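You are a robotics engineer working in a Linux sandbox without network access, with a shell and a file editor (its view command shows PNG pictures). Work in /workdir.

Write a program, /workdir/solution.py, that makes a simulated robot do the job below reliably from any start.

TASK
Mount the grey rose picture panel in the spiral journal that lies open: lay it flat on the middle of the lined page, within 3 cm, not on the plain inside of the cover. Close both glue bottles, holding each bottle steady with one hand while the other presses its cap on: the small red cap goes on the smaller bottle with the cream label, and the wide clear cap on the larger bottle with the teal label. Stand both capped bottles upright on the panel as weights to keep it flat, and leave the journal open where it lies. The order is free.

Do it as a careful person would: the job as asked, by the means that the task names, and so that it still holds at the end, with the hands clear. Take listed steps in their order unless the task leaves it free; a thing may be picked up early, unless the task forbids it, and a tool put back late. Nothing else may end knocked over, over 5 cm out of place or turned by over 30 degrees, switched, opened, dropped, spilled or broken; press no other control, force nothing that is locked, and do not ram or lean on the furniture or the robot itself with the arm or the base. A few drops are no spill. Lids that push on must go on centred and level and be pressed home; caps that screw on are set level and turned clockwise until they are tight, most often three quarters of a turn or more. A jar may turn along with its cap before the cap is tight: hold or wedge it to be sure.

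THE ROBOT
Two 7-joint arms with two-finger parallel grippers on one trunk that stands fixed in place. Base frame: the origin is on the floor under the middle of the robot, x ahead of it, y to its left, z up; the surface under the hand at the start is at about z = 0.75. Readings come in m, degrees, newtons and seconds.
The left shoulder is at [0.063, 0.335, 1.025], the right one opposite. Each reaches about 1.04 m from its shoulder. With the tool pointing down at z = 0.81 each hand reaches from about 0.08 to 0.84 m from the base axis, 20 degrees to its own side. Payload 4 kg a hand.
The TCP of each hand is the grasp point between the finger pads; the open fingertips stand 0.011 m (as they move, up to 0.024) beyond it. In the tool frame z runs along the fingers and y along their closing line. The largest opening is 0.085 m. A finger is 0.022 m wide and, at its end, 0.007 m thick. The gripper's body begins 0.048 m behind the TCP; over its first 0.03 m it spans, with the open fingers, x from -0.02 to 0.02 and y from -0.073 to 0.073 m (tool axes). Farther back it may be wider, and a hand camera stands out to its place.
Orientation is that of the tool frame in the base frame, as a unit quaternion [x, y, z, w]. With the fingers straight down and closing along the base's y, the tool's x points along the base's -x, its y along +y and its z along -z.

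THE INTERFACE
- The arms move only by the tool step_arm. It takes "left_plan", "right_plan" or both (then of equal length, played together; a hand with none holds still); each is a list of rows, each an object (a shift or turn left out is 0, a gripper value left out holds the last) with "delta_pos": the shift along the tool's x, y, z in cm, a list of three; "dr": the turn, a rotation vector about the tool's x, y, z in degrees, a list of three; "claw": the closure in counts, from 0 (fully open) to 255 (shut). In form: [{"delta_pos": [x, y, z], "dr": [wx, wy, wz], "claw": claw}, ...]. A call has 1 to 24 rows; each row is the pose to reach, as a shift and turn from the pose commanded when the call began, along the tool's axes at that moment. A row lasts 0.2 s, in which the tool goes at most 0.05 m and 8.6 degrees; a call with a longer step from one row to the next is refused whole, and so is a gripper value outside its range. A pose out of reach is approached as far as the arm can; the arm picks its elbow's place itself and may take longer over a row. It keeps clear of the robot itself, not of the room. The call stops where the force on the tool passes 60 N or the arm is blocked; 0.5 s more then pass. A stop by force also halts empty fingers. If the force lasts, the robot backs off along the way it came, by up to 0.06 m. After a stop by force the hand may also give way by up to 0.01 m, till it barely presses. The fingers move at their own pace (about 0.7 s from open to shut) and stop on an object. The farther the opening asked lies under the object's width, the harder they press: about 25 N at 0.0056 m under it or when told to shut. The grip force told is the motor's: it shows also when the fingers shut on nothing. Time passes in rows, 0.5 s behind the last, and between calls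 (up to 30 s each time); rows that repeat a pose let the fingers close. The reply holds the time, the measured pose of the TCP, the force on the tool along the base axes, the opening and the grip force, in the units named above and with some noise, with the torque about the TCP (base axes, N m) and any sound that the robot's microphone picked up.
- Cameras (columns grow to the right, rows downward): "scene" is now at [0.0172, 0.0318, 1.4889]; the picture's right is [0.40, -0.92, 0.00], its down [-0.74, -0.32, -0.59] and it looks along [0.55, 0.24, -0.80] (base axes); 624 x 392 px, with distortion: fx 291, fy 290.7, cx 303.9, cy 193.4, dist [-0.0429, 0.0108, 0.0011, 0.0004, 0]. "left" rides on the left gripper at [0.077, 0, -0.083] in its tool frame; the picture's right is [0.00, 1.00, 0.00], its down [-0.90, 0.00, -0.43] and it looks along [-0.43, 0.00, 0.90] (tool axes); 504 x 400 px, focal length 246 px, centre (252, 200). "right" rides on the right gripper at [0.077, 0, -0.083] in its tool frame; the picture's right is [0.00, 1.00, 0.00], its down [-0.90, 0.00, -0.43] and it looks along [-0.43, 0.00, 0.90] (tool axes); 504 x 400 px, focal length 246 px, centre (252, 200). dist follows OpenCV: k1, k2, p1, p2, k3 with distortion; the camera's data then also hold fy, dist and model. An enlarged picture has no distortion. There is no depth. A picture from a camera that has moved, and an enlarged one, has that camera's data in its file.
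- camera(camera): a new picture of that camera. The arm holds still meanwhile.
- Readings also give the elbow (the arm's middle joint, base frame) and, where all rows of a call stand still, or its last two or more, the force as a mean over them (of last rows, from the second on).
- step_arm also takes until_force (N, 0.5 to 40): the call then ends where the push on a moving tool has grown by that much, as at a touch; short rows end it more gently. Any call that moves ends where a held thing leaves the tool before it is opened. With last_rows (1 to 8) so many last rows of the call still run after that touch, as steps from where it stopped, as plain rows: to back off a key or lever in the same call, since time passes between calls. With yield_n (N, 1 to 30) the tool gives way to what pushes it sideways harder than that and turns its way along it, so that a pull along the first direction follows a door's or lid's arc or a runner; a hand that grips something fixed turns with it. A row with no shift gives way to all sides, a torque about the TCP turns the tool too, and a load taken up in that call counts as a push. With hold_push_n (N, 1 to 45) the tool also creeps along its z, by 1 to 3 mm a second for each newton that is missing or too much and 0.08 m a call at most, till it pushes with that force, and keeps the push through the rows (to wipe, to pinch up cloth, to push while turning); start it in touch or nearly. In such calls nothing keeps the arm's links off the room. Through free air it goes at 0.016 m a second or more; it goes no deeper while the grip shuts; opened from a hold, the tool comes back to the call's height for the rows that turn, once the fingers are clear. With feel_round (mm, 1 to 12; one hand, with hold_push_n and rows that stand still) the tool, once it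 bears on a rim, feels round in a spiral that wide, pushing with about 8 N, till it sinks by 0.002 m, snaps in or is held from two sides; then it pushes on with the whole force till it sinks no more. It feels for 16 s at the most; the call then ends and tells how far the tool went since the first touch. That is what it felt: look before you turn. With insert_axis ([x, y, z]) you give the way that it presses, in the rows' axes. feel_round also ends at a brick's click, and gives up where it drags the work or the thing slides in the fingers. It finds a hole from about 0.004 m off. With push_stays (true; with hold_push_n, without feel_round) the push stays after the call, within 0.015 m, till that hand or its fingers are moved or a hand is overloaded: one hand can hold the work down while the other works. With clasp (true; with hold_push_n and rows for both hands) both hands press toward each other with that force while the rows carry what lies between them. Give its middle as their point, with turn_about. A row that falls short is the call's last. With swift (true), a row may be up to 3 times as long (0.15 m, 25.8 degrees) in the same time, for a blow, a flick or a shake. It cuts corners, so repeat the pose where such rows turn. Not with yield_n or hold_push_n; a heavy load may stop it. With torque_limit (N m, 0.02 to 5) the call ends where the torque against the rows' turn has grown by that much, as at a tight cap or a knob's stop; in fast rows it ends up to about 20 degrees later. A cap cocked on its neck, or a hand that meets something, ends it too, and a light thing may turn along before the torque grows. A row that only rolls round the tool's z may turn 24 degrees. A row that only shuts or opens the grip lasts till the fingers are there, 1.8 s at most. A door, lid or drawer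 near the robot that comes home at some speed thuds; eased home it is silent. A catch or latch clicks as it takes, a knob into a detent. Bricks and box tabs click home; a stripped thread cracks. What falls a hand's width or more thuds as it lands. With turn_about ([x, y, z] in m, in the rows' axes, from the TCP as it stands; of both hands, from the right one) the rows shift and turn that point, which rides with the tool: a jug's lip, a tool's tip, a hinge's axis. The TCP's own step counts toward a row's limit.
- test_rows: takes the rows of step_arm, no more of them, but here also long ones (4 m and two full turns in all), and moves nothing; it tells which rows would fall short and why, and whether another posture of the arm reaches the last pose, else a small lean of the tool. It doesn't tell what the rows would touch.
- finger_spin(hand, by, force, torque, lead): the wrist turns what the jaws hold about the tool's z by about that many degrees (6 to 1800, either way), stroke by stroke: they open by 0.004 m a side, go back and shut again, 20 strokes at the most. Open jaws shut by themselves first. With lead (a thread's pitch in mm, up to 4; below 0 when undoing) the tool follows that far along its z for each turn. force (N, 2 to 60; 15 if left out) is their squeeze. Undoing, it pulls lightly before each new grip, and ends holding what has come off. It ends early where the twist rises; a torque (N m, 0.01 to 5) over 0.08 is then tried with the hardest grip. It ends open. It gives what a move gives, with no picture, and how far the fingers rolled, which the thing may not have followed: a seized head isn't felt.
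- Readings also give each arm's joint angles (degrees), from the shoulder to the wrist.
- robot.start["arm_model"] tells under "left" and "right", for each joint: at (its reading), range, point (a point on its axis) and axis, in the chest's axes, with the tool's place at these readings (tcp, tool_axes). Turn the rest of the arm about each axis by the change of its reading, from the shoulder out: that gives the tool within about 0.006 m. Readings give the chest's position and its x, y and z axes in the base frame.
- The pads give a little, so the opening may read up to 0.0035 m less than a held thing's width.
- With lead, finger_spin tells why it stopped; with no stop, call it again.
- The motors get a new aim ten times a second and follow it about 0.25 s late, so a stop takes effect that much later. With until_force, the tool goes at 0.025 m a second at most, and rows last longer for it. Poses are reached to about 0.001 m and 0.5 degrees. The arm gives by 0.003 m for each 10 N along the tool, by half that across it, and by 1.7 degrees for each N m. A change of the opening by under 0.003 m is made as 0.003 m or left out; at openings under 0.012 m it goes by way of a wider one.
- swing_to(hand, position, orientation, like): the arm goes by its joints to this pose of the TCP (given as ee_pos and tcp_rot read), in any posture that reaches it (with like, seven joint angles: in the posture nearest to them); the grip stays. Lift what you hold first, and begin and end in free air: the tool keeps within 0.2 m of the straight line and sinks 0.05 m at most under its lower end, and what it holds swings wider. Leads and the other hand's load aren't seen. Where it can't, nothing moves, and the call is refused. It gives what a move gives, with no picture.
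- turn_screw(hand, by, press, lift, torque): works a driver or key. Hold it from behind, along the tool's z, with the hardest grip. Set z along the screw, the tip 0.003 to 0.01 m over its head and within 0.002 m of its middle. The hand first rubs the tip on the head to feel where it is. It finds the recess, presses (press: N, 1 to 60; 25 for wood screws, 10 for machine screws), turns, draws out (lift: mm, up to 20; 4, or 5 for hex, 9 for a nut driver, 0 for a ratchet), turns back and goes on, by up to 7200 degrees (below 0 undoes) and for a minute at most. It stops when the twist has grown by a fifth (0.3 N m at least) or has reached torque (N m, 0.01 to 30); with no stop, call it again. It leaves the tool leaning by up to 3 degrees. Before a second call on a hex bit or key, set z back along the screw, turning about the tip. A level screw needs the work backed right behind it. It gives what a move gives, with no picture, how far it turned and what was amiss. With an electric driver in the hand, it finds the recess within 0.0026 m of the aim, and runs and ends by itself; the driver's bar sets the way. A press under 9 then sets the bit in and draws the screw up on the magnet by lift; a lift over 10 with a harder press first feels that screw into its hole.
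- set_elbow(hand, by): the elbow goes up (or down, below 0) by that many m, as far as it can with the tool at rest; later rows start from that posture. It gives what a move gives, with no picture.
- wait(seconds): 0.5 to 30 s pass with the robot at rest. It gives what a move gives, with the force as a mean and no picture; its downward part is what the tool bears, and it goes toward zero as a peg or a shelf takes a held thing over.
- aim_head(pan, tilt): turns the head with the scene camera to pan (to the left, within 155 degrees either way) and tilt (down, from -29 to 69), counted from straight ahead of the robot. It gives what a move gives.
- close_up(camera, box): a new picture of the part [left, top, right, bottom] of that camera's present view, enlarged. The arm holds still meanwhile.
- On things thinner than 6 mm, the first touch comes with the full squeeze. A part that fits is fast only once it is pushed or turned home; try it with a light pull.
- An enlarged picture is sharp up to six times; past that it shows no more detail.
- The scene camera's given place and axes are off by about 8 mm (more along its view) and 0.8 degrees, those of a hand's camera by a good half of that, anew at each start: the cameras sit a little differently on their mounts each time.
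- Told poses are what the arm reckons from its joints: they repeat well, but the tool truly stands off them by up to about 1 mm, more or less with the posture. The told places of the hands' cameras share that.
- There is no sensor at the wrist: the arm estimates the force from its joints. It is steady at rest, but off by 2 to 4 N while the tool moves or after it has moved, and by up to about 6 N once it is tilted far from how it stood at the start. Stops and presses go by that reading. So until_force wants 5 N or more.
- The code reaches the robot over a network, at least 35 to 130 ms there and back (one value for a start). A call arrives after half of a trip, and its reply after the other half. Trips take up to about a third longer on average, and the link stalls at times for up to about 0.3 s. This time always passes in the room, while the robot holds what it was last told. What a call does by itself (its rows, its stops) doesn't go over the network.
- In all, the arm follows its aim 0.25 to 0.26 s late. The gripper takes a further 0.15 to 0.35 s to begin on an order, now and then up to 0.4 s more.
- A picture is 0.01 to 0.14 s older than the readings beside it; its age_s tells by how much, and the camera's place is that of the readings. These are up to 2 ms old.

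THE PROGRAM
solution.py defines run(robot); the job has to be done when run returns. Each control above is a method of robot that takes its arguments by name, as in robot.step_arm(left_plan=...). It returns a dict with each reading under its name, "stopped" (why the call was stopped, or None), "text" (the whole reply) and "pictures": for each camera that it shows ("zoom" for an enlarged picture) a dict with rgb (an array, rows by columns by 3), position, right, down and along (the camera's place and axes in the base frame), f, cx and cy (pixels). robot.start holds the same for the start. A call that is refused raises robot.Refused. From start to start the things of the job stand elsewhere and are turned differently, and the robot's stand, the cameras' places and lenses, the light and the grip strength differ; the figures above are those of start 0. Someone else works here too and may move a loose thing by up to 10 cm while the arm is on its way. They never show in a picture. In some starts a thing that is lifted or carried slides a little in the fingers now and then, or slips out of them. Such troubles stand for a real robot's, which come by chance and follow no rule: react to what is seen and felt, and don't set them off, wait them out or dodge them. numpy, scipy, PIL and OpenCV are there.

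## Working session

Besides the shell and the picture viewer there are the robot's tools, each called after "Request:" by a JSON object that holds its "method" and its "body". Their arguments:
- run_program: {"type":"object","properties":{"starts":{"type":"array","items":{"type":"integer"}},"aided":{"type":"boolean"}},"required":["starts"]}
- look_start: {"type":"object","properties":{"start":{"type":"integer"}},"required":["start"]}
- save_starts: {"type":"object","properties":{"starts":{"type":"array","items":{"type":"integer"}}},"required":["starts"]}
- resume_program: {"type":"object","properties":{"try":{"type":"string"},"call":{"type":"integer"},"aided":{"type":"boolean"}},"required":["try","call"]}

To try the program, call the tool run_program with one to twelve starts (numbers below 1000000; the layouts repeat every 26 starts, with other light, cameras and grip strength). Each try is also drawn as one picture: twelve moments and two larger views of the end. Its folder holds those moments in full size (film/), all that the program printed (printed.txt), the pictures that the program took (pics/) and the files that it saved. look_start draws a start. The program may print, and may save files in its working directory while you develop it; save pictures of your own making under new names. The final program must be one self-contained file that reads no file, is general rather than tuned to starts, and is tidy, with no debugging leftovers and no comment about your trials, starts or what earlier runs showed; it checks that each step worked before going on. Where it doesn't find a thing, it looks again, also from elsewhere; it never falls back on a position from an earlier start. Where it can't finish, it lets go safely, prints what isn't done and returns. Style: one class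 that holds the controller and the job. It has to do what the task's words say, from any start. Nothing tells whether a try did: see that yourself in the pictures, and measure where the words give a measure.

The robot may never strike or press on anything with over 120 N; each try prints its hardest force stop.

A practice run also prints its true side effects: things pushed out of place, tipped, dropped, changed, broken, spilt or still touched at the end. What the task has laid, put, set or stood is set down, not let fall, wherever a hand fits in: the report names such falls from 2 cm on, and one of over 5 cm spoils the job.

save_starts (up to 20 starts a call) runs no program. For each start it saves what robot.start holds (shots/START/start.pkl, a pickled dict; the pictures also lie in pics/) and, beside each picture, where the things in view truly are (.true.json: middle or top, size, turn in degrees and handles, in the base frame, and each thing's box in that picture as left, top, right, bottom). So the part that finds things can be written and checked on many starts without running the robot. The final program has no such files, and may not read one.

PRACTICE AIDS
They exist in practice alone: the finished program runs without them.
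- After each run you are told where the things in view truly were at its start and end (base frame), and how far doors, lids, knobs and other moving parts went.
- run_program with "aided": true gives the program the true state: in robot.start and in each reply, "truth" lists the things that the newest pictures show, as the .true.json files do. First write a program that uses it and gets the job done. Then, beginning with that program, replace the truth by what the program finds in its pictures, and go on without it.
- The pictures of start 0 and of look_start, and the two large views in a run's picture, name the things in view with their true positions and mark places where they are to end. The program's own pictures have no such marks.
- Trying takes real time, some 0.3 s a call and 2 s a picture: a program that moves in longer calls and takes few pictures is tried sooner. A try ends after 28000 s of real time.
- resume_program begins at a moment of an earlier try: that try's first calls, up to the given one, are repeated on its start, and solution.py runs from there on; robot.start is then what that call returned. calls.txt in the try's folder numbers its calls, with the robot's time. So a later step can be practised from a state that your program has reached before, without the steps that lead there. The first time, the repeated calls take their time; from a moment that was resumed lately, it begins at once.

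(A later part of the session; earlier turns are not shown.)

Request:
{"method": "run_program", "body": {"starts": [44,52,53,54,55,56,57,58,59,60], "aided": true}}

```text
start 44: the program ran to its end; ended at 380 s after 273 calls; force stops 0; side effects: none; picture: runs/026_start44/film.png
truly, at the start (base frame, m): rose picture panel middle [0.343, -0.364, 0.751], turned -90.0 degrees; first chipboard page of the brown journal middle [0.41, 0.202, 0.765], turned to -0.0 degrees (shut 0.0, open 180.0); paper glue bottle middle [0.68, -0.038, 0.806], turned 15.0 degrees; tacky glue bottle middle [0.715, 0.028, 0.815], turned -18.0 degrees; clear glue cap middle [0.52, 0.05, 0.767], turned -90.0 degrees; second chipboard page of the brown journal middle [0.41, 0.202, 0.762], turned to -0.0 degrees (shut 0.0, open 180.0); third chipboard page of the brown journal middle [0.411, 0.202, 0.76], turned to -0.0 degrees (shut 0.0, open 180.0); fourth chipboard page of the brown journal middle [0.41, 0.202, 0.758], turned to -0.0 degrees (shut 0.0, open 180.0); fifth chipboard page of the brown journal middle [0.41, 0.202, 0.756], turned to -0.0 degrees (shut 0.0, open 180.0); sixth chipboard page of the brown journal middle [0.411, 0.202, 0.753], turned to -0.0 degrees (shut 0.0, open 180.0); brown spiral journal middle [0.412, 0.21, 0.761], turned -102.0 degrees; pencil middle [0.575, -0.37, 0.754], turned -87.0 degrees; bone folder middle [0.595, -0.183, 0.752], turned 82.0 degrees; brown journal cover middle [0.442, 0.351, 0.751], turned to 180.0 degrees (shut 0.0, open 180.0); small pale pink paper rose middle [0.716, 0.199, 0.759], turned 89.0 degrees; eraser middle [0.7, -0.185, 0.756], turned -70.0 degrees
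truly, at the end (base frame, m): rose picture panel middle [0.411, 0.204, 0.766], turned -102.0 degrees; first chipboard page of the brown journal middle [0.41, 0.202, 0.765], turned to -0.0 degrees (shut 0.0, open 180.0); paper glue bottle middle [0.371, 0.186, 0.823], turned 46.0 degrees; tacky glue bottle middle [0.455, 0.216, 0.832], turned -32.0 degrees; clear glue cap middle [0.455, 0.216, 0.887], turned -67.0 degrees; red nozzle cap middle [0.371, 0.186, 0.873], turned -98.0 degrees; brown journal cover middle [0.442, 0.351, 0.751], turned to 180.0 degrees (shut 0.0, open 180.0); pencil middle [0.575, -0.37, 0.754], turned -87.0 degrees; second chipboard page of the brown journal middle [0.411, 0.202, 0.762], turned to -0.0 degrees (shut 0.0, open 180.0); fourth chipboard page of the brown journal middle [0.41, 0.202, 0.758], turned to -0.0 degrees (shut 0.0, open 180.0); brown spiral journal middle [0.412, 0.21, 0.761], turned -102.0 degrees; bone folder middle [0.595, -0.183, 0.752], turned 82.0 degrees; card sheet middle [0.709, 0.461, 0.752], its own corners [[0.567, 0.568, 0.752], [0.572, 0.348, 0.752], [0.852, 0.354, 0.752], [0.847, 0.574, 0.752]], 100% lying open; ivory paper rosebud middle [0.706, 0.224, 0.757], turned -12.0 degrees
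truly, parts that move: first chipboard page of the brown journal turns from 0 (shut) to 180 (open) degrees: -0 at the start, -0 to -0 on the way, -0 at the end; second chipboard page of the brown journal turns from 0 (shut) to 180 (open) degrees: -0 at the start, -0 to -0 on the way, -0 at the end; third chipboard page of the brown journal turns from 0 (shut) to 180 (open) degrees: -0 at the start, -0 to -0 on the way, -0 at the end; fourth chipboard page of the brown journal turns from 0 (shut) to 180 (open) degrees: -0 at the start, -0 to -0 on the way, -0 at the end; fifth chipboard page of the brown journal turns from 0 (shut) to 180 (open) degrees: -0 at the start, -0 to -0 on the way, -0 at the end; sixth chipboard page of the brown journal turns from 0 (shut) to 180 (open) degrees: -0 at the start, -0 to -0 on the way, -0 at the end; brown journal cover turns from 0 (shut) to 180 (open) degrees: 180 at the start, 180 to 180 on the way, 180 at the end; lamp shade turns from -35 (shut) to 20 (open) degrees: 0 at the start, 0 to 0 on the way, 0 at the end
The job is done.
calls 273 time 380.3

start 52: the program ran to its end; ended at 618 s after 434 calls; force stops 0; side effects: none; picture: runs/026_start52/film.png
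truly, at the start (base frame, m): rose picture panel middle [0.479, -0.063, 0.751], turned -90.0 degrees; first chipboard page of the brown journal middle [0.41, 0.302, 0.765], turned to -0.0 degrees (shut 0.0, open 180.0); paper glue bottle middle [0.842, 0.072, 0.806], turned -89.0 degrees; tacky glue bottle middle [0.653, 0.118, 0.815], turned -111.0 degrees; bone folder middle [0.595, -0.083, 0.752], turned 82.0 degrees; second chipboard page of the brown journal middle [0.411, 0.302, 0.762], turned to -0.0 degrees (shut 0.0, open 180.0); third chipboard page of the brown journal middle [0.411, 0.302, 0.76], turned to -0.0 degrees (shut 0.0, open 180.0); fourth chipboard page of the brown journal middle [0.41, 0.302, 0.758], turned to -0.0 degrees (shut 0.0, open 180.0); fifth chipboard page of the brown journal middle [0.411, 0.302, 0.756], turned to -0.0 degrees (shut 0.0, open 180.0); sixth chipboard page of the brown journal middle [0.411, 0.302, 0.753], turned to -0.0 degrees (shut 0.0, open 180.0); brown spiral journal middle [0.412, 0.31, 0.761], turned -102.0 degrees; pencil middle [0.575, -0.27, 0.754], turned -87.0 degrees; clear glue cap middle [0.52, 0.15, 0.767], turned -90.0 degrees; eraser middle [0.7, -0.085, 0.756], turned -70.0 degrees; brown journal cover middle [0.442, 0.451, 0.751], turned to 180.0 degrees (shut 0.0, open 180.0); ivory paper rosebud middle [0.706, 0.324, 0.757], turned -12.0 degrees
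truly, at the end (base frame, m): rose picture panel middle [0.408, 0.308, 0.766], turned -103.0 degrees; first chipboard page of the brown journal middle [0.41, 0.302, 0.765], turned to -0.0 degrees (shut 0.0, open 180.0); paper glue bottle middle [0.614, 0.085, 0.806], turned -74.0 degrees; tacky glue bottle middle [0.444, 0.322, 0.832], turned -102.0 degrees; red nozzle cap middle [0.731, 0.198, 0.756], turned -80.0 degrees; gold stud middle [0.651, 0.221, 0.754], turned -90.0 degrees; small pale pink paper rose middle [0.75, 0.288, 0.759], turned 96.0 degrees; bone folder middle [0.595, -0.083, 0.752], turned 82.0 degrees; small pale pink paper rose middle [0.716, 0.299, 0.759], turned 89.0 degrees; pale pink paper rosebud middle [0.739, 0.308, 0.758], turned 155.0 degrees; medium pale pink paper rose middle [0.76, 0.316, 0.76], turned -117.0 degrees; bag of pale pink roses middle [0.777, 0.308, 0.758]; small pale pink paper rose middle [0.728, 0.328, 0.759], turned -120.0 degrees; ivory paper rosebud middle [0.706, 0.324, 0.757], turned -12.0 degrees; small pale pink paper rose middle [0.747, 0.338, 0.764], turned 119.0 degrees; small pale pink paper rose middle [0.779, 0.335, 0.762], turned -142.0 degrees
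truly, parts that move: first chipboard page of the brown journal turns from 0 (shut) to 180 (open) degrees: -0 at the start, -0 to -0 on the way, -0 at the end; second chipboard page of the brown journal turns from 0 (shut) to 180 (open) degrees: -0 at the start, -0 to -0 on the way, -0 at the end; third chipboard page of the brown journal turns from 0 (shut) to 180 (open) degrees: -0 at the start, -0 to -0 on the way, -0 at the end; fourth chipboard page of the brown journal turns from 0 (shut) to 180 (open) degrees: -0 at the start, -0 to -0 on the way, -0 at the end; fifth chipboard page of the brown journal turns from 0 (shut) to 180 (open) degrees: -0 at the start, -0 to -0 on the way, -0 at the end; sixth chipboard page of the brown journal turns from 0 (shut) to 180 (open) degrees: -0 at the start, -0 to -0 on the way, -0 at the end; brown journal cover turns from 0 (shut) to 180 (open) degrees: 180 at the start, 180 to 180 on the way, 180 at the end; lamp shade turns from -35 (shut) to 20 (open) degrees: 0 at the start, 0 to 0 on the way, 0 at the end
Trouble: the panel slipped in the fingers
Trouble: the panel did not come to overhang the edge
Trouble: the panel slipped in the fingers
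Trouble: the red cap slipped in the fingers
Trouble: the left hand fell short
Trouble: no clear way for the left hand
Trouble: no clear way for the left hand
Trouble: no clear way for the left hand
Trouble: no clear way for the left hand
Not done: cap the paper bottle; stand the paper bottle on the panel
calls 434 time 618.2

start 53: the program ran to its end; ended at 409 s after 266 calls; force stops 0; side effects: none; picture: runs/026_start53/film.png
truly, at the start (base frame, m): rose picture panel middle [0.413, -0.356, 0.751], turned -90.0 degrees; first chipboard page of the brown journal middle [0.41, 0.252, 0.765], turned to -0.0 degrees (shut 0.0, open 180.0); paper glue bottle middle [0.471, -0.006, 0.806], turned 94.0 degrees; tacky glue bottle middle [0.786, -0.007, 0.815], turned 12.0 degrees; clear glue cap middle [0.52, 0.1, 0.767], turned -90.0 degrees; pencil middle [0.575, -0.32, 0.754], turned -87.0 degrees; second chipboard page of the brown journal middle [0.411, 0.252, 0.762], turned to -0.0 degrees (shut 0.0, open 180.0); fourth chipboard page of the brown journal middle [0.41, 0.252, 0.758], turned to -0.0 degrees (shut 0.0, open 180.0); brown spiral journal middle [0.412, 0.26, 0.761], turned -102.0 degrees; bone folder middle [0.595, -0.133, 0.752], turned 82.0 degrees; eraser middle [0.7, -0.135, 0.756], turned -70.0 degrees; brown journal cover middle [0.442, 0.401, 0.751], turned to 180.0 degrees (shut 0.0, open 180.0); small pale pink paper rose middle [0.716, 0.249, 0.759], turned 89.0 degrees; ivory paper rosebud middle [0.706, 0.274, 0.757], turned -12.0 degrees
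truly, at the end (base frame, m): rose picture panel middle [0.408, 0.247, 0.766], turned -102.0 degrees; first chipboard page of the brown journal middle [0.41, 0.252, 0.765], turned to -0.0 degrees (shut 0.0, open 180.0); paper glue bottle middle [0.367, 0.233, 0.823], turned 103.0 degrees; tacky glue bottle middle [0.45, 0.26, 0.832], turned 7.0 degrees; clear glue cap middle [0.45, 0.26, 0.887], turned -68.0 degrees; red nozzle cap middle [0.367, 0.233, 0.873], turned -100.0 degrees; brown journal cover middle [0.442, 0.401, 0.751], turned to 180.0 degrees (shut 0.0, open 180.0); second chipboard page of the brown journal middle [0.411, 0.252, 0.762], turned to -0.0 degrees (shut 0.0, open 180.0); pencil middle [0.575, -0.32, 0.754], turned -87.0 degrees; fourth chipboard page of the brown journal middle [0.41, 0.252, 0.758], turned to -0.0 degrees (shut 0.0, open 180.0); brown spiral journal middle [0.412, 0.26, 0.761], turned -102.0 degrees; ivory paper rosebud middle [0.706, 0.274, 0.757], turned -12.0 degrees; card sheet middle [0.709, 0.511, 0.752], its own corners [[0.567, 0.618, 0.752], [0.572, 0.398, 0.752], [0.852, 0.404, 0.752], [0.847, 0.624, 0.752]], 100% lying open; small pale pink paper rose middle [0.728, 0.278, 0.759], turned -120.0 degrees; small pale pink paper rose middle [0.716, 0.249, 0.759], turned 89.0 degrees; bone folder middle [0.595, -0.133, 0.752], turned 82.0 degrees
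truly, parts that move: first chipboard page of the brown journal turns from 0 (shut) to 180 (open) degrees: -0 at the start, -0 to -0 on the way, -0 at the end; second chipboard page of the brown journal turns from 0 (shut) to 180 (open) degrees: -0 at the start, -0 to -0 on the way, -0 at the end; fourth chipboard page of the brown journal turns from 0 (shut) to 180 (open) degrees: -0 at the start, -0 to -0 on the way, -0 at the end; brown journal cover turns from 0 (shut) to 180 (open) degrees: 180 at the start, 180 to 180 on the way, 180 at the end; third chipboard page of the brown journal turns from 0 (shut) to 180 (open) degrees: -0 at the start, -0 to -0 on the way, -0 at the end; fifth chipboard page of the brown journal turns from 0 (shut) to 180 (open) degrees: -0 at the start, -0 to -0 on the way, -0 at the end; sixth chipboard page of the brown journal turns from 0 (shut) to 180 (open) degrees: -0 at the start, -0 to -0 on the way, -0 at the end; lamp shade turns from -35 (shut) to 20 (open) degrees: 0 at the start, 0 to 0 on the way, 0 at the end
The job is done.
calls 266 time 408.5

start 54: the program ran to its end; ended at 503 s after 337 calls; force stops 0; side effects: none; picture: runs/026_start54/film.png
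truly, at the start (base frame, m): rose picture panel middle [0.351, -0.224, 0.751], turned -90.0 degrees; first chipboard page of the brown journal middle [0.41, 0.252, 0.765], turned to -0.0 degrees (shut 0.0, open 180.0); paper glue bottle middle [0.836, 0.084, 0.806], turned 103.0 degrees; tacky glue bottle middle [0.55, -0.05, 0.815], turned 179.0 degrees; second chipboard page of the brown journal middle [0.41, 0.252, 0.762], turned to -0.0 degrees (shut 0.0, open 180.0); third chipboard page of the brown journal middle [0.411, 0.252, 0.76], turned to -0.0 degrees (shut 0.0, open 180.0); fourth chipboard page of the brown journal middle [0.41, 0.252, 0.758], turned to -0.0 degrees (shut 0.0, open 180.0); clear glue cap middle [0.52, 0.1, 0.767], turned -90.0 degrees; fifth chipboard page of the brown journal middle [0.41, 0.252, 0.756], turned to -0.0 degrees (shut 0.0, open 180.0); sixth chipboard page of the brown journal middle [0.411, 0.252, 0.753], turned to -0.0 degrees (shut 0.0, open 180.0); brown spiral journal middle [0.412, 0.26, 0.761], turned -102.0 degrees; bone folder middle [0.595, -0.133, 0.752], turned 82.0 degrees; pencil middle [0.575, -0.32, 0.754], turned -87.0 degrees; brown journal cover middle [0.442, 0.401, 0.751], turned to 180.0 degrees (shut 0.0, open 180.0); small pale pink paper rose middle [0.716, 0.249, 0.759], turned 89.0 degrees; ivory paper rosebud middle [0.706, 0.274, 0.757], turned -12.0 degrees
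truly, at the end (base frame, m): rose picture panel middle [0.404, 0.261, 0.766], turned -103.0 degrees; first chipboard page of the brown journal middle [0.41, 0.252, 0.765], turned to -0.0 degrees (shut 0.0, open 180.0); paper glue bottle middle [0.371, 0.25, 0.823], turned 125.0 degrees; tacky glue bottle middle [0.444, 0.275, 0.832], turned -171.0 degrees; clear glue cap middle [0.444, 0.275, 0.887], turned -78.0 degrees; red nozzle cap middle [0.371, 0.25, 0.873], turned 133.0 degrees; brown journal cover middle [0.442, 0.401, 0.751], turned to 180.0 degrees (shut 0.0, open 180.0); second chipboard page of the brown journal middle [0.41, 0.252, 0.762], turned to -0.0 degrees (shut 0.0, open 180.0); pencil middle [0.575, -0.32, 0.754], turned -87.0 degrees; third chipboard page of the brown journal middle [0.411, 0.252, 0.76], turned to -0.0 degrees (shut 0.0, open 180.0); fourth chipboard page of the brown journal middle [0.41, 0.252, 0.758], turned to -0.0 degrees (shut 0.0, open 180.0); fifth chipboard page of the brown journal middle [0.41, 0.252, 0.756], turned to -0.0 degrees (shut 0.0, open 180.0); brown spiral journal middle [0.412, 0.26, 0.761], turned -102.0 degrees; ivory paper rosebud middle [0.706, 0.274, 0.757], turned -12.0 degrees; card sheet middle [0.709, 0.511, 0.752], its own corners [[0.566, 0.618, 0.752], [0.572, 0.398, 0.752], [0.852, 0.405, 0.752], [0.846, 0.625, 0.752]], 100% lying open; small pale pink paper rose middle [0.728, 0.278, 0.759], turned -120.0 degrees
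truly, parts that move: first chipboard page of the brown journal turns from 0 (shut) to 180 (open) degrees: -0 at the start, -0 to -0 on the way, -0 at the end; second chipboard page of the brown journal turns from 0 (shut) to 180 (open) degrees: -0 at the start, -0 to -0 on the way, -0 at the end; third chipboard page of the brown journal turns from 0 (shut) to 180 (open) degrees: -0 at the start, -0 to -0 on the way, -0 at the end; fourth chipboard page of the brown journal turns from 0 (shut) to 180 (open) degrees: -0 at the start, -0 to -0 on the way, -0 at the end; fifth chipboard page of the brown journal turns from 0 (shut) to 180 (open) degrees: -0 at the start, -0 to -0 on the way, -0 at the end; sixth chipboard page of the brown journal turns from 0 (shut) to 180 (open) degrees: -0 at the start, -0 to -0 on the way, -0 at the end; brown journal cover turns from 0 (shut) to 180 (open) degrees: 180 at the start, 180 to 180 on the way, 180 at the end; lamp shade turns from -35 (shut) to 20 (open) degrees: 0 at the start, 0 to 0 on the way, 0 at the end
Trouble: the red cap has shifted in the fingers
The job is done.
calls 337 time 503.4

start 55: the program ran to its end; ended at 554 s after 374 calls; force stops 0; side effects: none; picture: runs/026_start55/film.png
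truly, at the start (base frame, m): rose picture panel middle [0.282, -0.124, 0.751], turned -90.0 degrees; first chipboard page of the brown journal middle [0.36, 0.302, 0.765], turned to -0.0 degrees (shut 0.0, open 180.0); paper glue bottle middle [0.439, 0.07, 0.806], turned -138.0 degrees; tacky glue bottle middle [0.482, -0.054, 0.815], turned -106.0 degrees; second chipboard page of the brown journal middle [0.36, 0.302, 0.762], turned to -0.0 degrees (shut 0.0, open 180.0); third chipboard page of the brown journal middle [0.361, 0.302, 0.76], turned to -0.0 degrees (shut 0.0, open 180.0); clear glue cap middle [0.47, 0.15, 0.767], turned -90.0 degrees; bone folder middle [0.545, -0.083, 0.752], turned 82.0 degrees; fourth chipboard page of the brown journal middle [0.36, 0.302, 0.758], turned to -0.0 degrees (shut 0.0, open 180.0); fifth chipboard page of the brown journal middle [0.36, 0.302, 0.756], turned to -0.0 degrees (shut 0.0, open 180.0); sixth chipboard page of the brown journal middle [0.361, 0.302, 0.753], turned to -0.0 degrees (shut 0.0, open 180.0); brown spiral journal middle [0.362, 0.31, 0.761], turned -102.0 degrees; pencil middle [0.525, -0.27, 0.754], turned -87.0 degrees; ivory paper rosebud middle [0.656, 0.324, 0.757], turned -12.0 degrees; small pale pink paper rose middle [0.666, 0.299, 0.759], turned 89.0 degrees; brown journal cover middle [0.392, 0.451, 0.751], turned to 180.0 degrees (shut 0.0, open 180.0)
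truly, at the end (base frame, m): rose picture panel middle [0.36, 0.306, 0.766], turned -102.0 degrees; first chipboard page of the brown journal middle [0.36, 0.302, 0.765], turned to -0.0 degrees (shut 0.0, open 180.0); paper glue bottle middle [0.33, 0.292, 0.823], turned -109.0 degrees; tacky glue bottle middle [0.402, 0.32, 0.832], turned -58.0 degrees; clear glue cap middle [0.402, 0.32, 0.887], turned -66.0 degrees; red nozzle cap middle [0.33, 0.292, 0.873], turned -103.0 degrees; brown journal cover middle [0.392, 0.451, 0.751], turned to 180.0 degrees (shut 0.0, open 180.0); second chipboard page of the brown journal middle [0.36, 0.302, 0.762], turned to -0.0 degrees (shut 0.0, open 180.0); third chipboard page of the brown journal middle [0.361, 0.302, 0.76], turned to -0.0 degrees (shut 0.0, open 180.0); fourth chipboard page of the brown journal middle [0.36, 0.302, 0.758], turned to -0.0 degrees (shut 0.0, open 180.0); fifth chipboard page of the brown journal middle [0.36, 0.302, 0.756], turned to -0.0 degrees (shut 0.0, open 180.0); brown spiral journal middle [0.362, 0.31, 0.761], turned -102.0 degrees; pencil middle [0.525, -0.27, 0.754], turned -87.0 degrees; ivory paper rosebud middle [0.656, 0.324, 0.757], turned -12.0 degrees; small pale pink paper rose middle [0.666, 0.299, 0.759], turned 89.0 degrees; small pale pink paper rose middle [0.678, 0.328, 0.759], turned -120.0 degrees
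truly, parts that move: first chipboard page of the brown journal turns from 0 (shut) to 180 (open) degrees: -0 at the start, -0 to -0 on the way, -0 at the end; second chipboard page of the brown journal turns from 0 (shut) to 180 (open) degrees: -0 at the start, -0 to -0 on the way, -0 at the end; third chipboard page of the brown journal turns from 0 (shut) to 180 (open) degrees: -0 at the start, -0 to -0 on the way, -0 at the end; fourth chipboard page of the brown journal turns from 0 (shut) to 180 (open) degrees: -0 at the start, -0 to -0 on the way, -0 at the end; fifth chipboard page of the brown journal turns from 0 (shut) to 180 (open) degrees: -0 at the start, -0 to -0 on the way, -0 at the end; sixth chipboard page of the brown journal turns from 0 (shut) to 180 (open) degrees: -0 at the start, -0 to -0 on the way, -0 at the end; brown journal cover turns from 0 (shut) to 180 (open) degrees: 180 at the start, 180 to 180 on the way, 180 at the end; lamp shade turns from -35 (shut) to 20 (open) degrees: 0 at the start, 0 to 0 on the way, 0 at the end
Trouble: the paper bottle slipped in the fingers
Trouble: the paper bottle is not where it was
The job is done.
calls 374 time 553.6

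start 56: the program ran to its end; ended at 433 s after 282 calls; force stops 0; side effects: none; picture: runs/026_start56/film.png
truly, at the start (base frame, m): rose picture panel middle [0.498, -0.148, 0.751], turned -90.0 degrees; first chipboard page of the brown journal middle [0.41, 0.252, 0.765], turned to -0.0 degrees (shut 0.0, open 180.0); paper glue bottle middle [0.433, 0.026, 0.806], turned 30.0 degrees; tacky glue bottle middle [0.604, 0.11, 0.815], turned 9.0 degrees; bone folder middle [0.595, -0.133, 0.752], turned 82.0 degrees; eraser middle [0.7, -0.135, 0.756], turned -70.0 degrees; pencil middle [0.575, -0.32, 0.754], turned -87.0 degrees; clear glue cap middle [0.52, 0.1, 0.767], turned -90.0 degrees; second chipboard page of the brown journal middle [0.411, 0.252, 0.762], turned to -0.0 degrees (shut 0.0, open 180.0); third chipboard page of the brown journal middle [0.411, 0.252, 0.76], turned to -0.0 degrees (shut 0.0, open 180.0); fourth chipboard page of the brown journal middle [0.41, 0.252, 0.758], turned to -0.0 degrees (shut 0.0, open 180.0); fifth chipboard page of the brown journal middle [0.411, 0.252, 0.756], turned to -0.0 degrees (shut 0.0, open 180.0); sixth chipboard page of the brown journal middle [0.411, 0.252, 0.753], turned to -0.0 degrees (shut 0.0, open 180.0); brown spiral journal middle [0.412, 0.26, 0.761], turned -102.0 degrees; hot glue gun middle [0.854, -0.216, 0.77], turned 90.0 degrees; glue gun trigger middle [0.849, -0.212, 0.77], slid to -0.0 (shut 0.0, open 0.012)
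truly, at the end (base frame, m): rose picture panel middle [0.407, 0.251, 0.766], turned -102.0 degrees; first chipboard page of the brown journal middle [0.41, 0.252, 0.765], turned to -0.0 degrees (shut 0.0, open 180.0); paper glue bottle middle [0.364, 0.232, 0.823], turned 31.0 degrees; tacky glue bottle middle [0.447, 0.262, 0.832], turned 40.0 degrees; clear glue cap middle [0.447, 0.262, 0.887], turned -65.0 degrees; red nozzle cap middle [0.364, 0.232, 0.873], turned -98.0 degrees; brown journal cover middle [0.442, 0.401, 0.751], turned to 180.0 degrees (shut 0.0, open 180.0); second chipboard page of the brown journal middle [0.411, 0.252, 0.762], turned to -0.0 degrees (shut 0.0, open 180.0); pencil middle [0.575, -0.32, 0.754], turned -87.0 degrees; third chipboard page of the brown journal middle [0.411, 0.252, 0.76], turned to -0.0 degrees (shut 0.0, open 180.0); fourth chipboard page of the brown journal middle [0.41, 0.252, 0.758], turned to -0.0 degrees (shut 0.0, open 180.0); fifth chipboard page of the brown journal middle [0.411, 0.252, 0.756], turned to -0.0 degrees (shut 0.0, open 180.0); brown spiral journal middle [0.412, 0.26, 0.761], turned -102.0 degrees; ivory paper rosebud middle [0.706, 0.274, 0.757], turned -12.0 degrees; card sheet middle [0.709, 0.511, 0.752], its own corners [[0.567, 0.618, 0.752], [0.572, 0.398, 0.752], [0.852, 0.404, 0.752], [0.847, 0.624, 0.752]], 100% lying open; small pale pink paper rose middle [0.728, 0.278, 0.759], turned -120.0 degrees
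truly, parts that move: first chipboard page of the brown journal turns from 0 (shut) to 180 (open) degrees: -0 at the start, -0 to -0 on the way, -0 at the end; second chipboard page of the brown journal turns from 0 (shut) to 180 (open) degrees: -0 at the start, -0 to -0 on the way, -0 at the end; third chipboard page of the brown journal turns from 0 (shut) to 180 (open) degrees: -0 at the start, -0 to -0 on the way, -0 at the end; fourth chipboard page of the brown journal turns from 0 (shut) to 180 (open) degrees: -0 at the start, -0 to -0 on the way, -0 at the end; fifth chipboard page of the brown journal turns from 0 (shut) to 180 (open) degrees: -0 at the start, -0 to -0 on the way, -0 at the end; sixth chipboard page of the brown journal turns from 0 (shut) to 180 (open) degrees: -0 at the start, -0 to -0 on the way, -0 at the end; glue gun trigger slides from 0 (shut) to 12 (open) mm: -0 at the start, -0 to -0 on the way, -0 at the end; brown journal cover turns from 0 (shut) to 180 (open) degrees: 180 at the start, 180 to 180 on the way, 180 at the end
The job is done.
calls 282 time 433.4

start 57: the program ran to its end; ended at 505 s after 338 calls; force stops 0; side effects: none; picture: runs/026_start57/film.png
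truly, at the start (base frame, m): rose picture panel middle [0.416, -0.017, 0.751], turned -90.0 degrees; first chipboard page of the brown journal middle [0.46, 0.302, 0.765], turned to -0.0 degrees (shut 0.0, open 180.0); paper glue bottle middle [0.571, -0.055, 0.806], turned -49.0 degrees; tacky glue bottle middle [0.788, 0.086, 0.815], turned 56.0 degrees; second chipboard page of the brown journal middle [0.46, 0.302, 0.762], turned to -0.0 degrees (shut 0.0, open 180.0); third chipboard page of the brown journal middle [0.461, 0.302, 0.76], turned to -0.0 degrees (shut 0.0, open 180.0); fourth chipboard page of the brown journal middle [0.46, 0.302, 0.758], turned to -0.0 degrees (shut 0.0, open 180.0); fifth chipboard page of the brown journal middle [0.46, 0.302, 0.756], turned to -0.0 degrees (shut 0.0, open 180.0); sixth chipboard page of the brown journal middle [0.461, 0.302, 0.753], turned to -0.0 degrees (shut 0.0, open 180.0); brown spiral journal middle [0.462, 0.31, 0.761], turned -102.0 degrees; clear glue cap middle [0.57, 0.15, 0.767], turned -90.0 degrees; brown journal cover middle [0.492, 0.451, 0.751], turned to 180.0 degrees (shut 0.0, open 180.0); ivory paper rosebud middle [0.756, 0.324, 0.757], turned -12.0 degrees; small pale pink paper rose middle [0.766, 0.299, 0.759], turned 89.0 degrees; pencil middle [0.625, -0.27, 0.754], turned -87.0 degrees; bone folder middle [0.645, -0.083, 0.752], turned 82.0 degrees
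truly, at the end (base frame, m): rose picture panel middle [0.462, 0.311, 0.766], turned -102.0 degrees; first chipboard page of the brown journal middle [0.46, 0.302, 0.765], turned to -0.0 degrees (shut 0.0, open 180.0); paper glue bottle middle [0.431, 0.296, 0.823], turned -19.0 degrees; tacky glue bottle middle [0.505, 0.322, 0.832], turned 65.0 degrees; clear glue cap middle [0.505, 0.322, 0.887], turned -69.0 degrees; red nozzle cap middle [0.431, 0.296, 0.873], turned -103.0 degrees; second chipboard page of the brown journal middle [0.46, 0.302, 0.762], turned to -0.0 degrees (shut 0.0, open 180.0); brown journal cover middle [0.492, 0.451, 0.751], turned to 180.0 degrees (shut 0.0, open 180.0); fourth chipboard page of the brown journal middle [0.46, 0.302, 0.758], turned to -0.0 degrees (shut 0.0, open 180.0); brown spiral journal middle [0.462, 0.31, 0.761], turned -102.0 degrees; pencil middle [0.625, -0.27, 0.754], turned -87.0 degrees; ivory paper rosebud middle [0.756, 0.324, 0.757], turned -12.0 degrees
truly, parts that move: first chipboard page of the brown journal turns from 0 (shut) to 180 (open) degrees: -0 at the start, -0 to -0 on the way, -0 at the end; second chipboard page of the brown journal turns from 0 (shut) to 180 (open) degrees: -0 at the start, -0 to -0 on the way, -0 at the end; third chipboard page of the brown journal turns from 0 (shut) to 180 (open) degrees: -0 at the start, -0 to -0 on the way, -0 at the end; fourth chipboard page of the brown journal turns from 0 (shut) to 180 (open) degrees: -0 at the start, -0 to -0 on the way, -0 at the end; fifth chipboard page of the brown journal turns from 0 (shut) to 180 (open) degrees: -0 at the start, -0 to -0 on the way, -0 at the end; sixth chipboard page of the brown journal turns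 from 0 (shut) to 180 (open) degrees: -0 at the start, -0 to -0 on the way, -0 at the end; brown journal cover turns from 0 (shut) to 180 (open) degrees: 180 at the start, 180 to 180 on the way, 180 at the end; glue gun switch slides from 0 (shut) to 7 (open) mm: 0 at the start, 0 to 0 on the way, 0 at the end
Trouble: the red cap has shifted in the fingers
Trouble: no clear way for the left hand
Trouble: the red cap slipped in the fingers
The job is done.
calls 338 time 505.2

start 58: the program ran to its end; ended at 747 s after 469 calls; force stops 0; side effects: none; picture: runs/026_start58/film.png
truly, at the start (base frame, m): rose picture panel middle [0.449, -0.083, 0.751], turned -90.0 degrees; first chipboard page of the brown journal middle [0.41, 0.302, 0.765], turned to -0.0 degrees (shut 0.0, open 180.0); paper glue bottle middle [0.79, -0.012, 0.806], turned 32.0 degrees; tacky glue bottle middle [0.809, 0.139, 0.815], turned 100.0 degrees; pencil middle [0.575, -0.27, 0.754], turned -87.0 degrees; bone folder middle [0.595, -0.083, 0.752], turned 82.0 degrees; second chipboard page of the brown journal middle [0.41, 0.302, 0.762], turned to -0.0 degrees (shut 0.0, open 180.0); third chipboard page of the brown journal middle [0.411, 0.302, 0.76], turned to -0.0 degrees (shut 0.0, open 180.0); fourth chipboard page of the brown journal middle [0.41, 0.302, 0.758], turned to -0.0 degrees (shut 0.0, open 180.0); clear glue cap middle [0.52, 0.15, 0.767], turned -90.0 degrees; fifth chipboard page of the brown journal middle [0.41, 0.302, 0.756], turned to -0.0 degrees (shut 0.0, open 180.0); brown spiral journal middle [0.412, 0.31, 0.761], turned -102.0 degrees; eraser middle [0.7, -0.085, 0.756], turned -70.0 degrees; hot glue gun middle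 [0.854, -0.166, 0.77], turned 90.0 degrees; brown journal cover middle [0.442, 0.451, 0.751], turned to 180.0 degrees (shut 0.0, open 180.0); glue gun trigger middle [0.849, -0.161, 0.77], slid to -0.0 (shut 0.0, open 0.012)
truly, at the end (base frame, m): rose picture panel middle [0.409, 0.307, 0.766], turned -102.0 degrees; first chipboard page of the brown journal middle [0.41, 0.302, 0.765], turned to -0.0 degrees (shut 0.0, open 180.0); paper glue bottle middle [0.488, 0.161, 0.806], turned 52.0 degrees; tacky glue bottle middle [0.446, 0.318, 0.832], turned 140.0 degrees; red nozzle cap middle [0.488, 0.161, 0.858], turned -85.0 degrees; second chipboard page of the brown journal middle [0.41, 0.302, 0.762], turned to -0.0 degrees (shut 0.0, open 180.0); third chipboard page of the brown journal middle [0.411, 0.302, 0.76], turned to -0.0 degrees (shut 0.0, open 180.0); fourth chipboard page of the brown journal middle [0.41, 0.302, 0.758], turned to -0.0 degrees (shut 0.0, open 180.0); fifth chipboard page of the brown journal middle [0.41, 0.302, 0.756], turned to -0.0 degrees (shut 0.0, open 180.0); sixth chipboard page of the brown journal middle [0.411, 0.302, 0.753], turned to -0.0 degrees (shut 0.0, open 180.0); brown spiral journal middle [0.412, 0.31, 0.761], turned -102.0 degrees; clear glue cap middle [0.446, 0.318, 0.887], turned -71.0 degrees; gold stud middle [0.651, 0.221, 0.754], turned -90.0 degrees; bone folder middle [0.595, -0.083, 0.752], turned 82.0 degrees; small pale pink paper rose middle [0.716, 0.299, 0.759], turned 89.0 degrees; ivory paper rosebud middle [0.706, 0.324, 0.757], turned -12.0 degrees
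truly, parts that move: first chipboard page of the brown journal turns from 0 (shut) to 180 (open) degrees: -0 at the start, -0 to -0 on the way, -0 at the end; second chipboard page of the brown journal turns from 0 (shut) to 180 (open) degrees: -0 at the start, -0 to -0 on the way, -0 at the end; third chipboard page of the brown journal turns from 0 (shut) to 180 (open) degrees: -0 at the start, -0 to -0 on the way, -0 at the end; fourth chipboard page of the brown journal turns from 0 (shut) to 180 (open) degrees: -0 at the start, -0 to -0 on the way, -0 at the end; fifth chipboard page of the brown journal turns from 0 (shut) to 180 (open) degrees: -0 at the start, -0 to -0 on the way, -0 at the end; brown journal cover turns from 0 (shut) to 180 (open) degrees: 180 at the start, 180 to 180 on the way, 180 at the end; glue gun trigger slides from 0 (shut) to 12 (open) mm: -0 at the start, -0 to -0 on the way, -0 at the end; sixth chipboard page of the brown journal turns from 0 (shut) to 180 (open) degrees: -0 at the start, -0 to -0 on the way, -0 at the end
Trouble: the red cap has shifted in the fingers
Trouble: the paper bottle slipped in the fingers
Trouble: the paper bottle is not where it was
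Trouble: the paper bottle is not where it was
Trouble: the paper bottle is not where it was
Trouble: the paper bottle is not where it was
Trouble: the paper bottle is not where it was
Not done: cap the paper bottle; stand the paper bottle on the panel
calls 469 time 746.3

start 59: the program ran to its end; ended at 392 s after 260 calls; force stops 0; side effects: none; picture: runs/026_start59/film.png
truly, at the start (base frame, m): rose picture panel middle [0.527, -0.078, 0.751], turned -90.0 degrees; first chipboard page of the brown journal middle [0.46, 0.302, 0.765], turned to -0.0 degrees (shut 0.0, open 180.0); paper glue bottle middle [0.906, 0.086, 0.806], turned -128.0 degrees; tacky glue bottle middle [0.751, 0.16, 0.815], turned -37.0 degrees; bone folder middle [0.645, -0.083, 0.752], turned 82.0 degrees; second chipboard page of the brown journal middle [0.461, 0.302, 0.762], turned to -0.0 degrees (shut 0.0, open 180.0); third chipboard page of the brown journal middle [0.461, 0.302, 0.76], turned to -0.0 degrees (shut 0.0, open 180.0); pencil middle [0.625, -0.27, 0.754], turned -87.0 degrees; fourth chipboard page of the brown journal middle [0.46, 0.302, 0.758], turned to -0.0 degrees (shut 0.0, open 180.0); fifth chipboard page of the brown journal middle [0.461, 0.302, 0.756], turned to -0.0 degrees (shut 0.0, open 180.0); sixth chipboard page of the brown journal middle [0.461, 0.302, 0.753], turned to -0.0 degrees (shut 0.0, open 180.0); brown spiral journal middle [0.462, 0.31, 0.761], turned -102.0 degrees; clear glue cap middle [0.57, 0.15, 0.767], turned -90.0 degrees; eraser middle [0.75, -0.085, 0.756], turned -70.0 degrees; brown journal cover middle [0.492, 0.451, 0.751], turned to 180.0 degrees (shut 0.0, open 180.0); ivory paper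 rosebud middle [0.756, 0.324, 0.757], turned -12.0 degrees
truly, at the end (base frame, m): rose picture panel middle [0.458, 0.301, 0.766], turned -101.0 degrees; first chipboard page of the brown journal middle [0.46, 0.302, 0.765], turned to -0.0 degrees (shut 0.0, open 180.0); paper glue bottle middle [0.424, 0.285, 0.823], turned -123.0 degrees; tacky glue bottle middle [0.497, 0.31, 0.832], turned -31.0 degrees; clear glue cap middle [0.497, 0.31, 0.887], turned -84.0 degrees; red nozzle cap middle [0.424, 0.285, 0.873], turned -116.0 degrees; second chipboard page of the brown journal middle [0.461, 0.302, 0.762], turned to -0.0 degrees (shut 0.0, open 180.0); brown journal cover middle [0.492, 0.451, 0.751], turned to 180.0 degrees (shut 0.0, open 180.0); fourth chipboard page of the brown journal middle [0.46, 0.302, 0.758], turned to -0.0 degrees (shut 0.0, open 180.0); brown spiral journal middle [0.462, 0.31, 0.761], turned -102.0 degrees; pencil middle [0.625, -0.27, 0.754], turned -87.0 degrees; ivory paper rosebud middle [0.756, 0.324, 0.757], turned -12.0 degrees
truly, parts that move: first chipboard page of the brown journal turns from 0 (shut) to 180 (open) degrees: -0 at the start, -0 to -0 on the way, -0 at the end; second chipboard page of the brown journal turns from 0 (shut) to 180 (open) degrees: -0 at the start, -0 to -0 on the way, -0 at the end; third chipboard page of the brown journal turns from 0 (shut) to 180 (open) degrees: -0 at the start, -0 to -0 on the way, -0 at the end; fourth chipboard page of the brown journal turns from 0 (shut) to 180 (open) degrees: -0 at the start, -0 to -0 on the way, -0 at the end; fifth chipboard page of the brown journal turns from 0 (shut) to 180 (open) degrees: -0 at the start, -0 to -0 on the way, -0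 at the end; sixth chipboard page of the brown journal turns from 0 (shut) to 180 (open) degrees: -0 at the start, -0 to -0 on the way, -0 at the end; brown journal cover turns from 0 (shut) to 180 (open) degrees: 180 at the start, 180 to 180 on the way, 180 at the end; glue gun switch slides from 0 (shut) to 7 (open) mm: 0 at the start, 0 to 0 on the way, 0 at the end
The job is done.
calls 260 time 392.3

start 60: the program ran to its end; ended at 403 s after 259 calls; force stops 0; side effects: none; picture: runs/026_start60/film.png
truly, at the start (base frame, m): rose picture panel middle [0.365, 0.004, 0.751], turned -90.0 degrees; first chipboard page of the brown journal middle [0.41, 0.252, 0.765], turned to -0.0 degrees (shut 0.0, open 180.0); paper glue bottle middle [0.545, -0.227, 0.806], turned 0.0 degrees; tacky glue bottle middle [0.654, -0.045, 0.815], turned 161.0 degrees; second chipboard page of the brown journal middle [0.411, 0.252, 0.762], turned to -0.0 degrees (shut 0.0, open 180.0); third chipboard page of the brown journal middle [0.411, 0.252, 0.76], turned to -0.0 degrees (shut 0.0, open 180.0); fourth chipboard page of the brown journal middle [0.41, 0.252, 0.758], turned to -0.0 degrees (shut 0.0, open 180.0); fifth chipboard page of the brown journal middle [0.411, 0.252, 0.756], turned to -0.0 degrees (shut 0.0, open 180.0); sixth chipboard page of the brown journal middle [0.411, 0.252, 0.753], turned to -0.0 degrees (shut 0.0, open 180.0); brown spiral journal middle [0.412, 0.26, 0.761], turned -102.0 degrees; clear glue cap middle [0.52, 0.1, 0.767], turned -90.0 degrees; bone folder middle [0.595, -0.133, 0.752], turned 82.0 degrees; pencil middle [0.575, -0.32, 0.754], turned -87.0 degrees; brown journal cover middle [0.442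, 0.401, 0.751], turned to 180.0 degrees (shut 0.0, open 180.0)
truly, at the end (base frame, m): rose picture panel middle [0.408, 0.258, 0.766], turned -102.0 degrees; first chipboard page of the brown journal middle [0.41, 0.252, 0.765], turned to -0.0 degrees (shut 0.0, open 180.0); paper glue bottle middle [0.365, 0.238, 0.823], turned 19.0 degrees; tacky glue bottle middle [0.448, 0.267, 0.832], turned 141.0 degrees; clear glue cap middle [0.448, 0.267, 0.887], turned -78.0 degrees; red nozzle cap middle [0.365, 0.238, 0.873], turned -96.0 degrees; brown journal cover middle [0.442, 0.401, 0.751], turned to 180.0 degrees (shut 0.0, open 180.0); second chipboard page of the brown journal middle [0.411, 0.252, 0.762], turned to -0.0 degrees (shut 0.0, open 180.0); pencil middle [0.575, -0.32, 0.754], turned -87.0 degrees; fourth chipboard page of the brown journal middle [0.41, 0.252, 0.758], turned to -0.0 degrees (shut 0.0, open 180.0); fifth chipboard page of the brown journal middle [0.411, 0.252, 0.756], turned to -0.0 degrees (shut 0.0, open 180.0); brown spiral journal middle [0.412, 0.26, 0.761], turned -102.0 degrees; ivory paper rosebud middle [0.706, 0.274, 0.757], turned -12.0 degrees; card sheet middle [0.709, 0.511, 0.752], its own corners [[0.567, 0.618, 0.752], [0.572, 0.398, 0.752], [0.852, 0.404, 0.752], [0.847, 0.624, 0.752]], 100% lying open; small pale pink paper rose middle [0.728, 0.278, 0.759], turned -120.0 degrees; small pale pink paper rose middle [0.716, 0.249, 0.759], turned 89.0 degrees
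truly, parts that move: first chipboard page of the brown journal turns from 0 (shut) to 180 (open) degrees: -0 at the start, -0 to -0 on the way, -0 at the end; second chipboard page of the brown journal turns from 0 (shut) to 180 (open) degrees: -0 at the start, -0 to -0 on the way, -0 at the end; third chipboard page of the brown journal turns from 0 (shut) to 180 (open) degrees: -0 at the start, -0 to -0 on the way, -0 at the end; fourth chipboard page of the brown journal turns from 0 (shut) to 180 (open) degrees: -0 at the start, -0 to -0 on the way, -0 at the end; fifth chipboard page of the brown journal turns from 0 (shut) to 180 (open) degrees: -0 at the start, -0 to -0 on the way, -0 at the end; sixth chipboard page of the brown journal turns from 0 (shut) to 180 (open) degrees: -0 at the start, -0 to -0 on the way, -0 at the end; brown journal cover turns from 0 (shut) to 180 (open) degrees: 180 at the start, 180 to 180 on the way, 180 at the end; lamp shade turns from -35 (shut) to 20 (open) degrees: 0 at the start, 0 to 0 on the way, 0 at the end
The job is done.
calls 259 time 403.0
```

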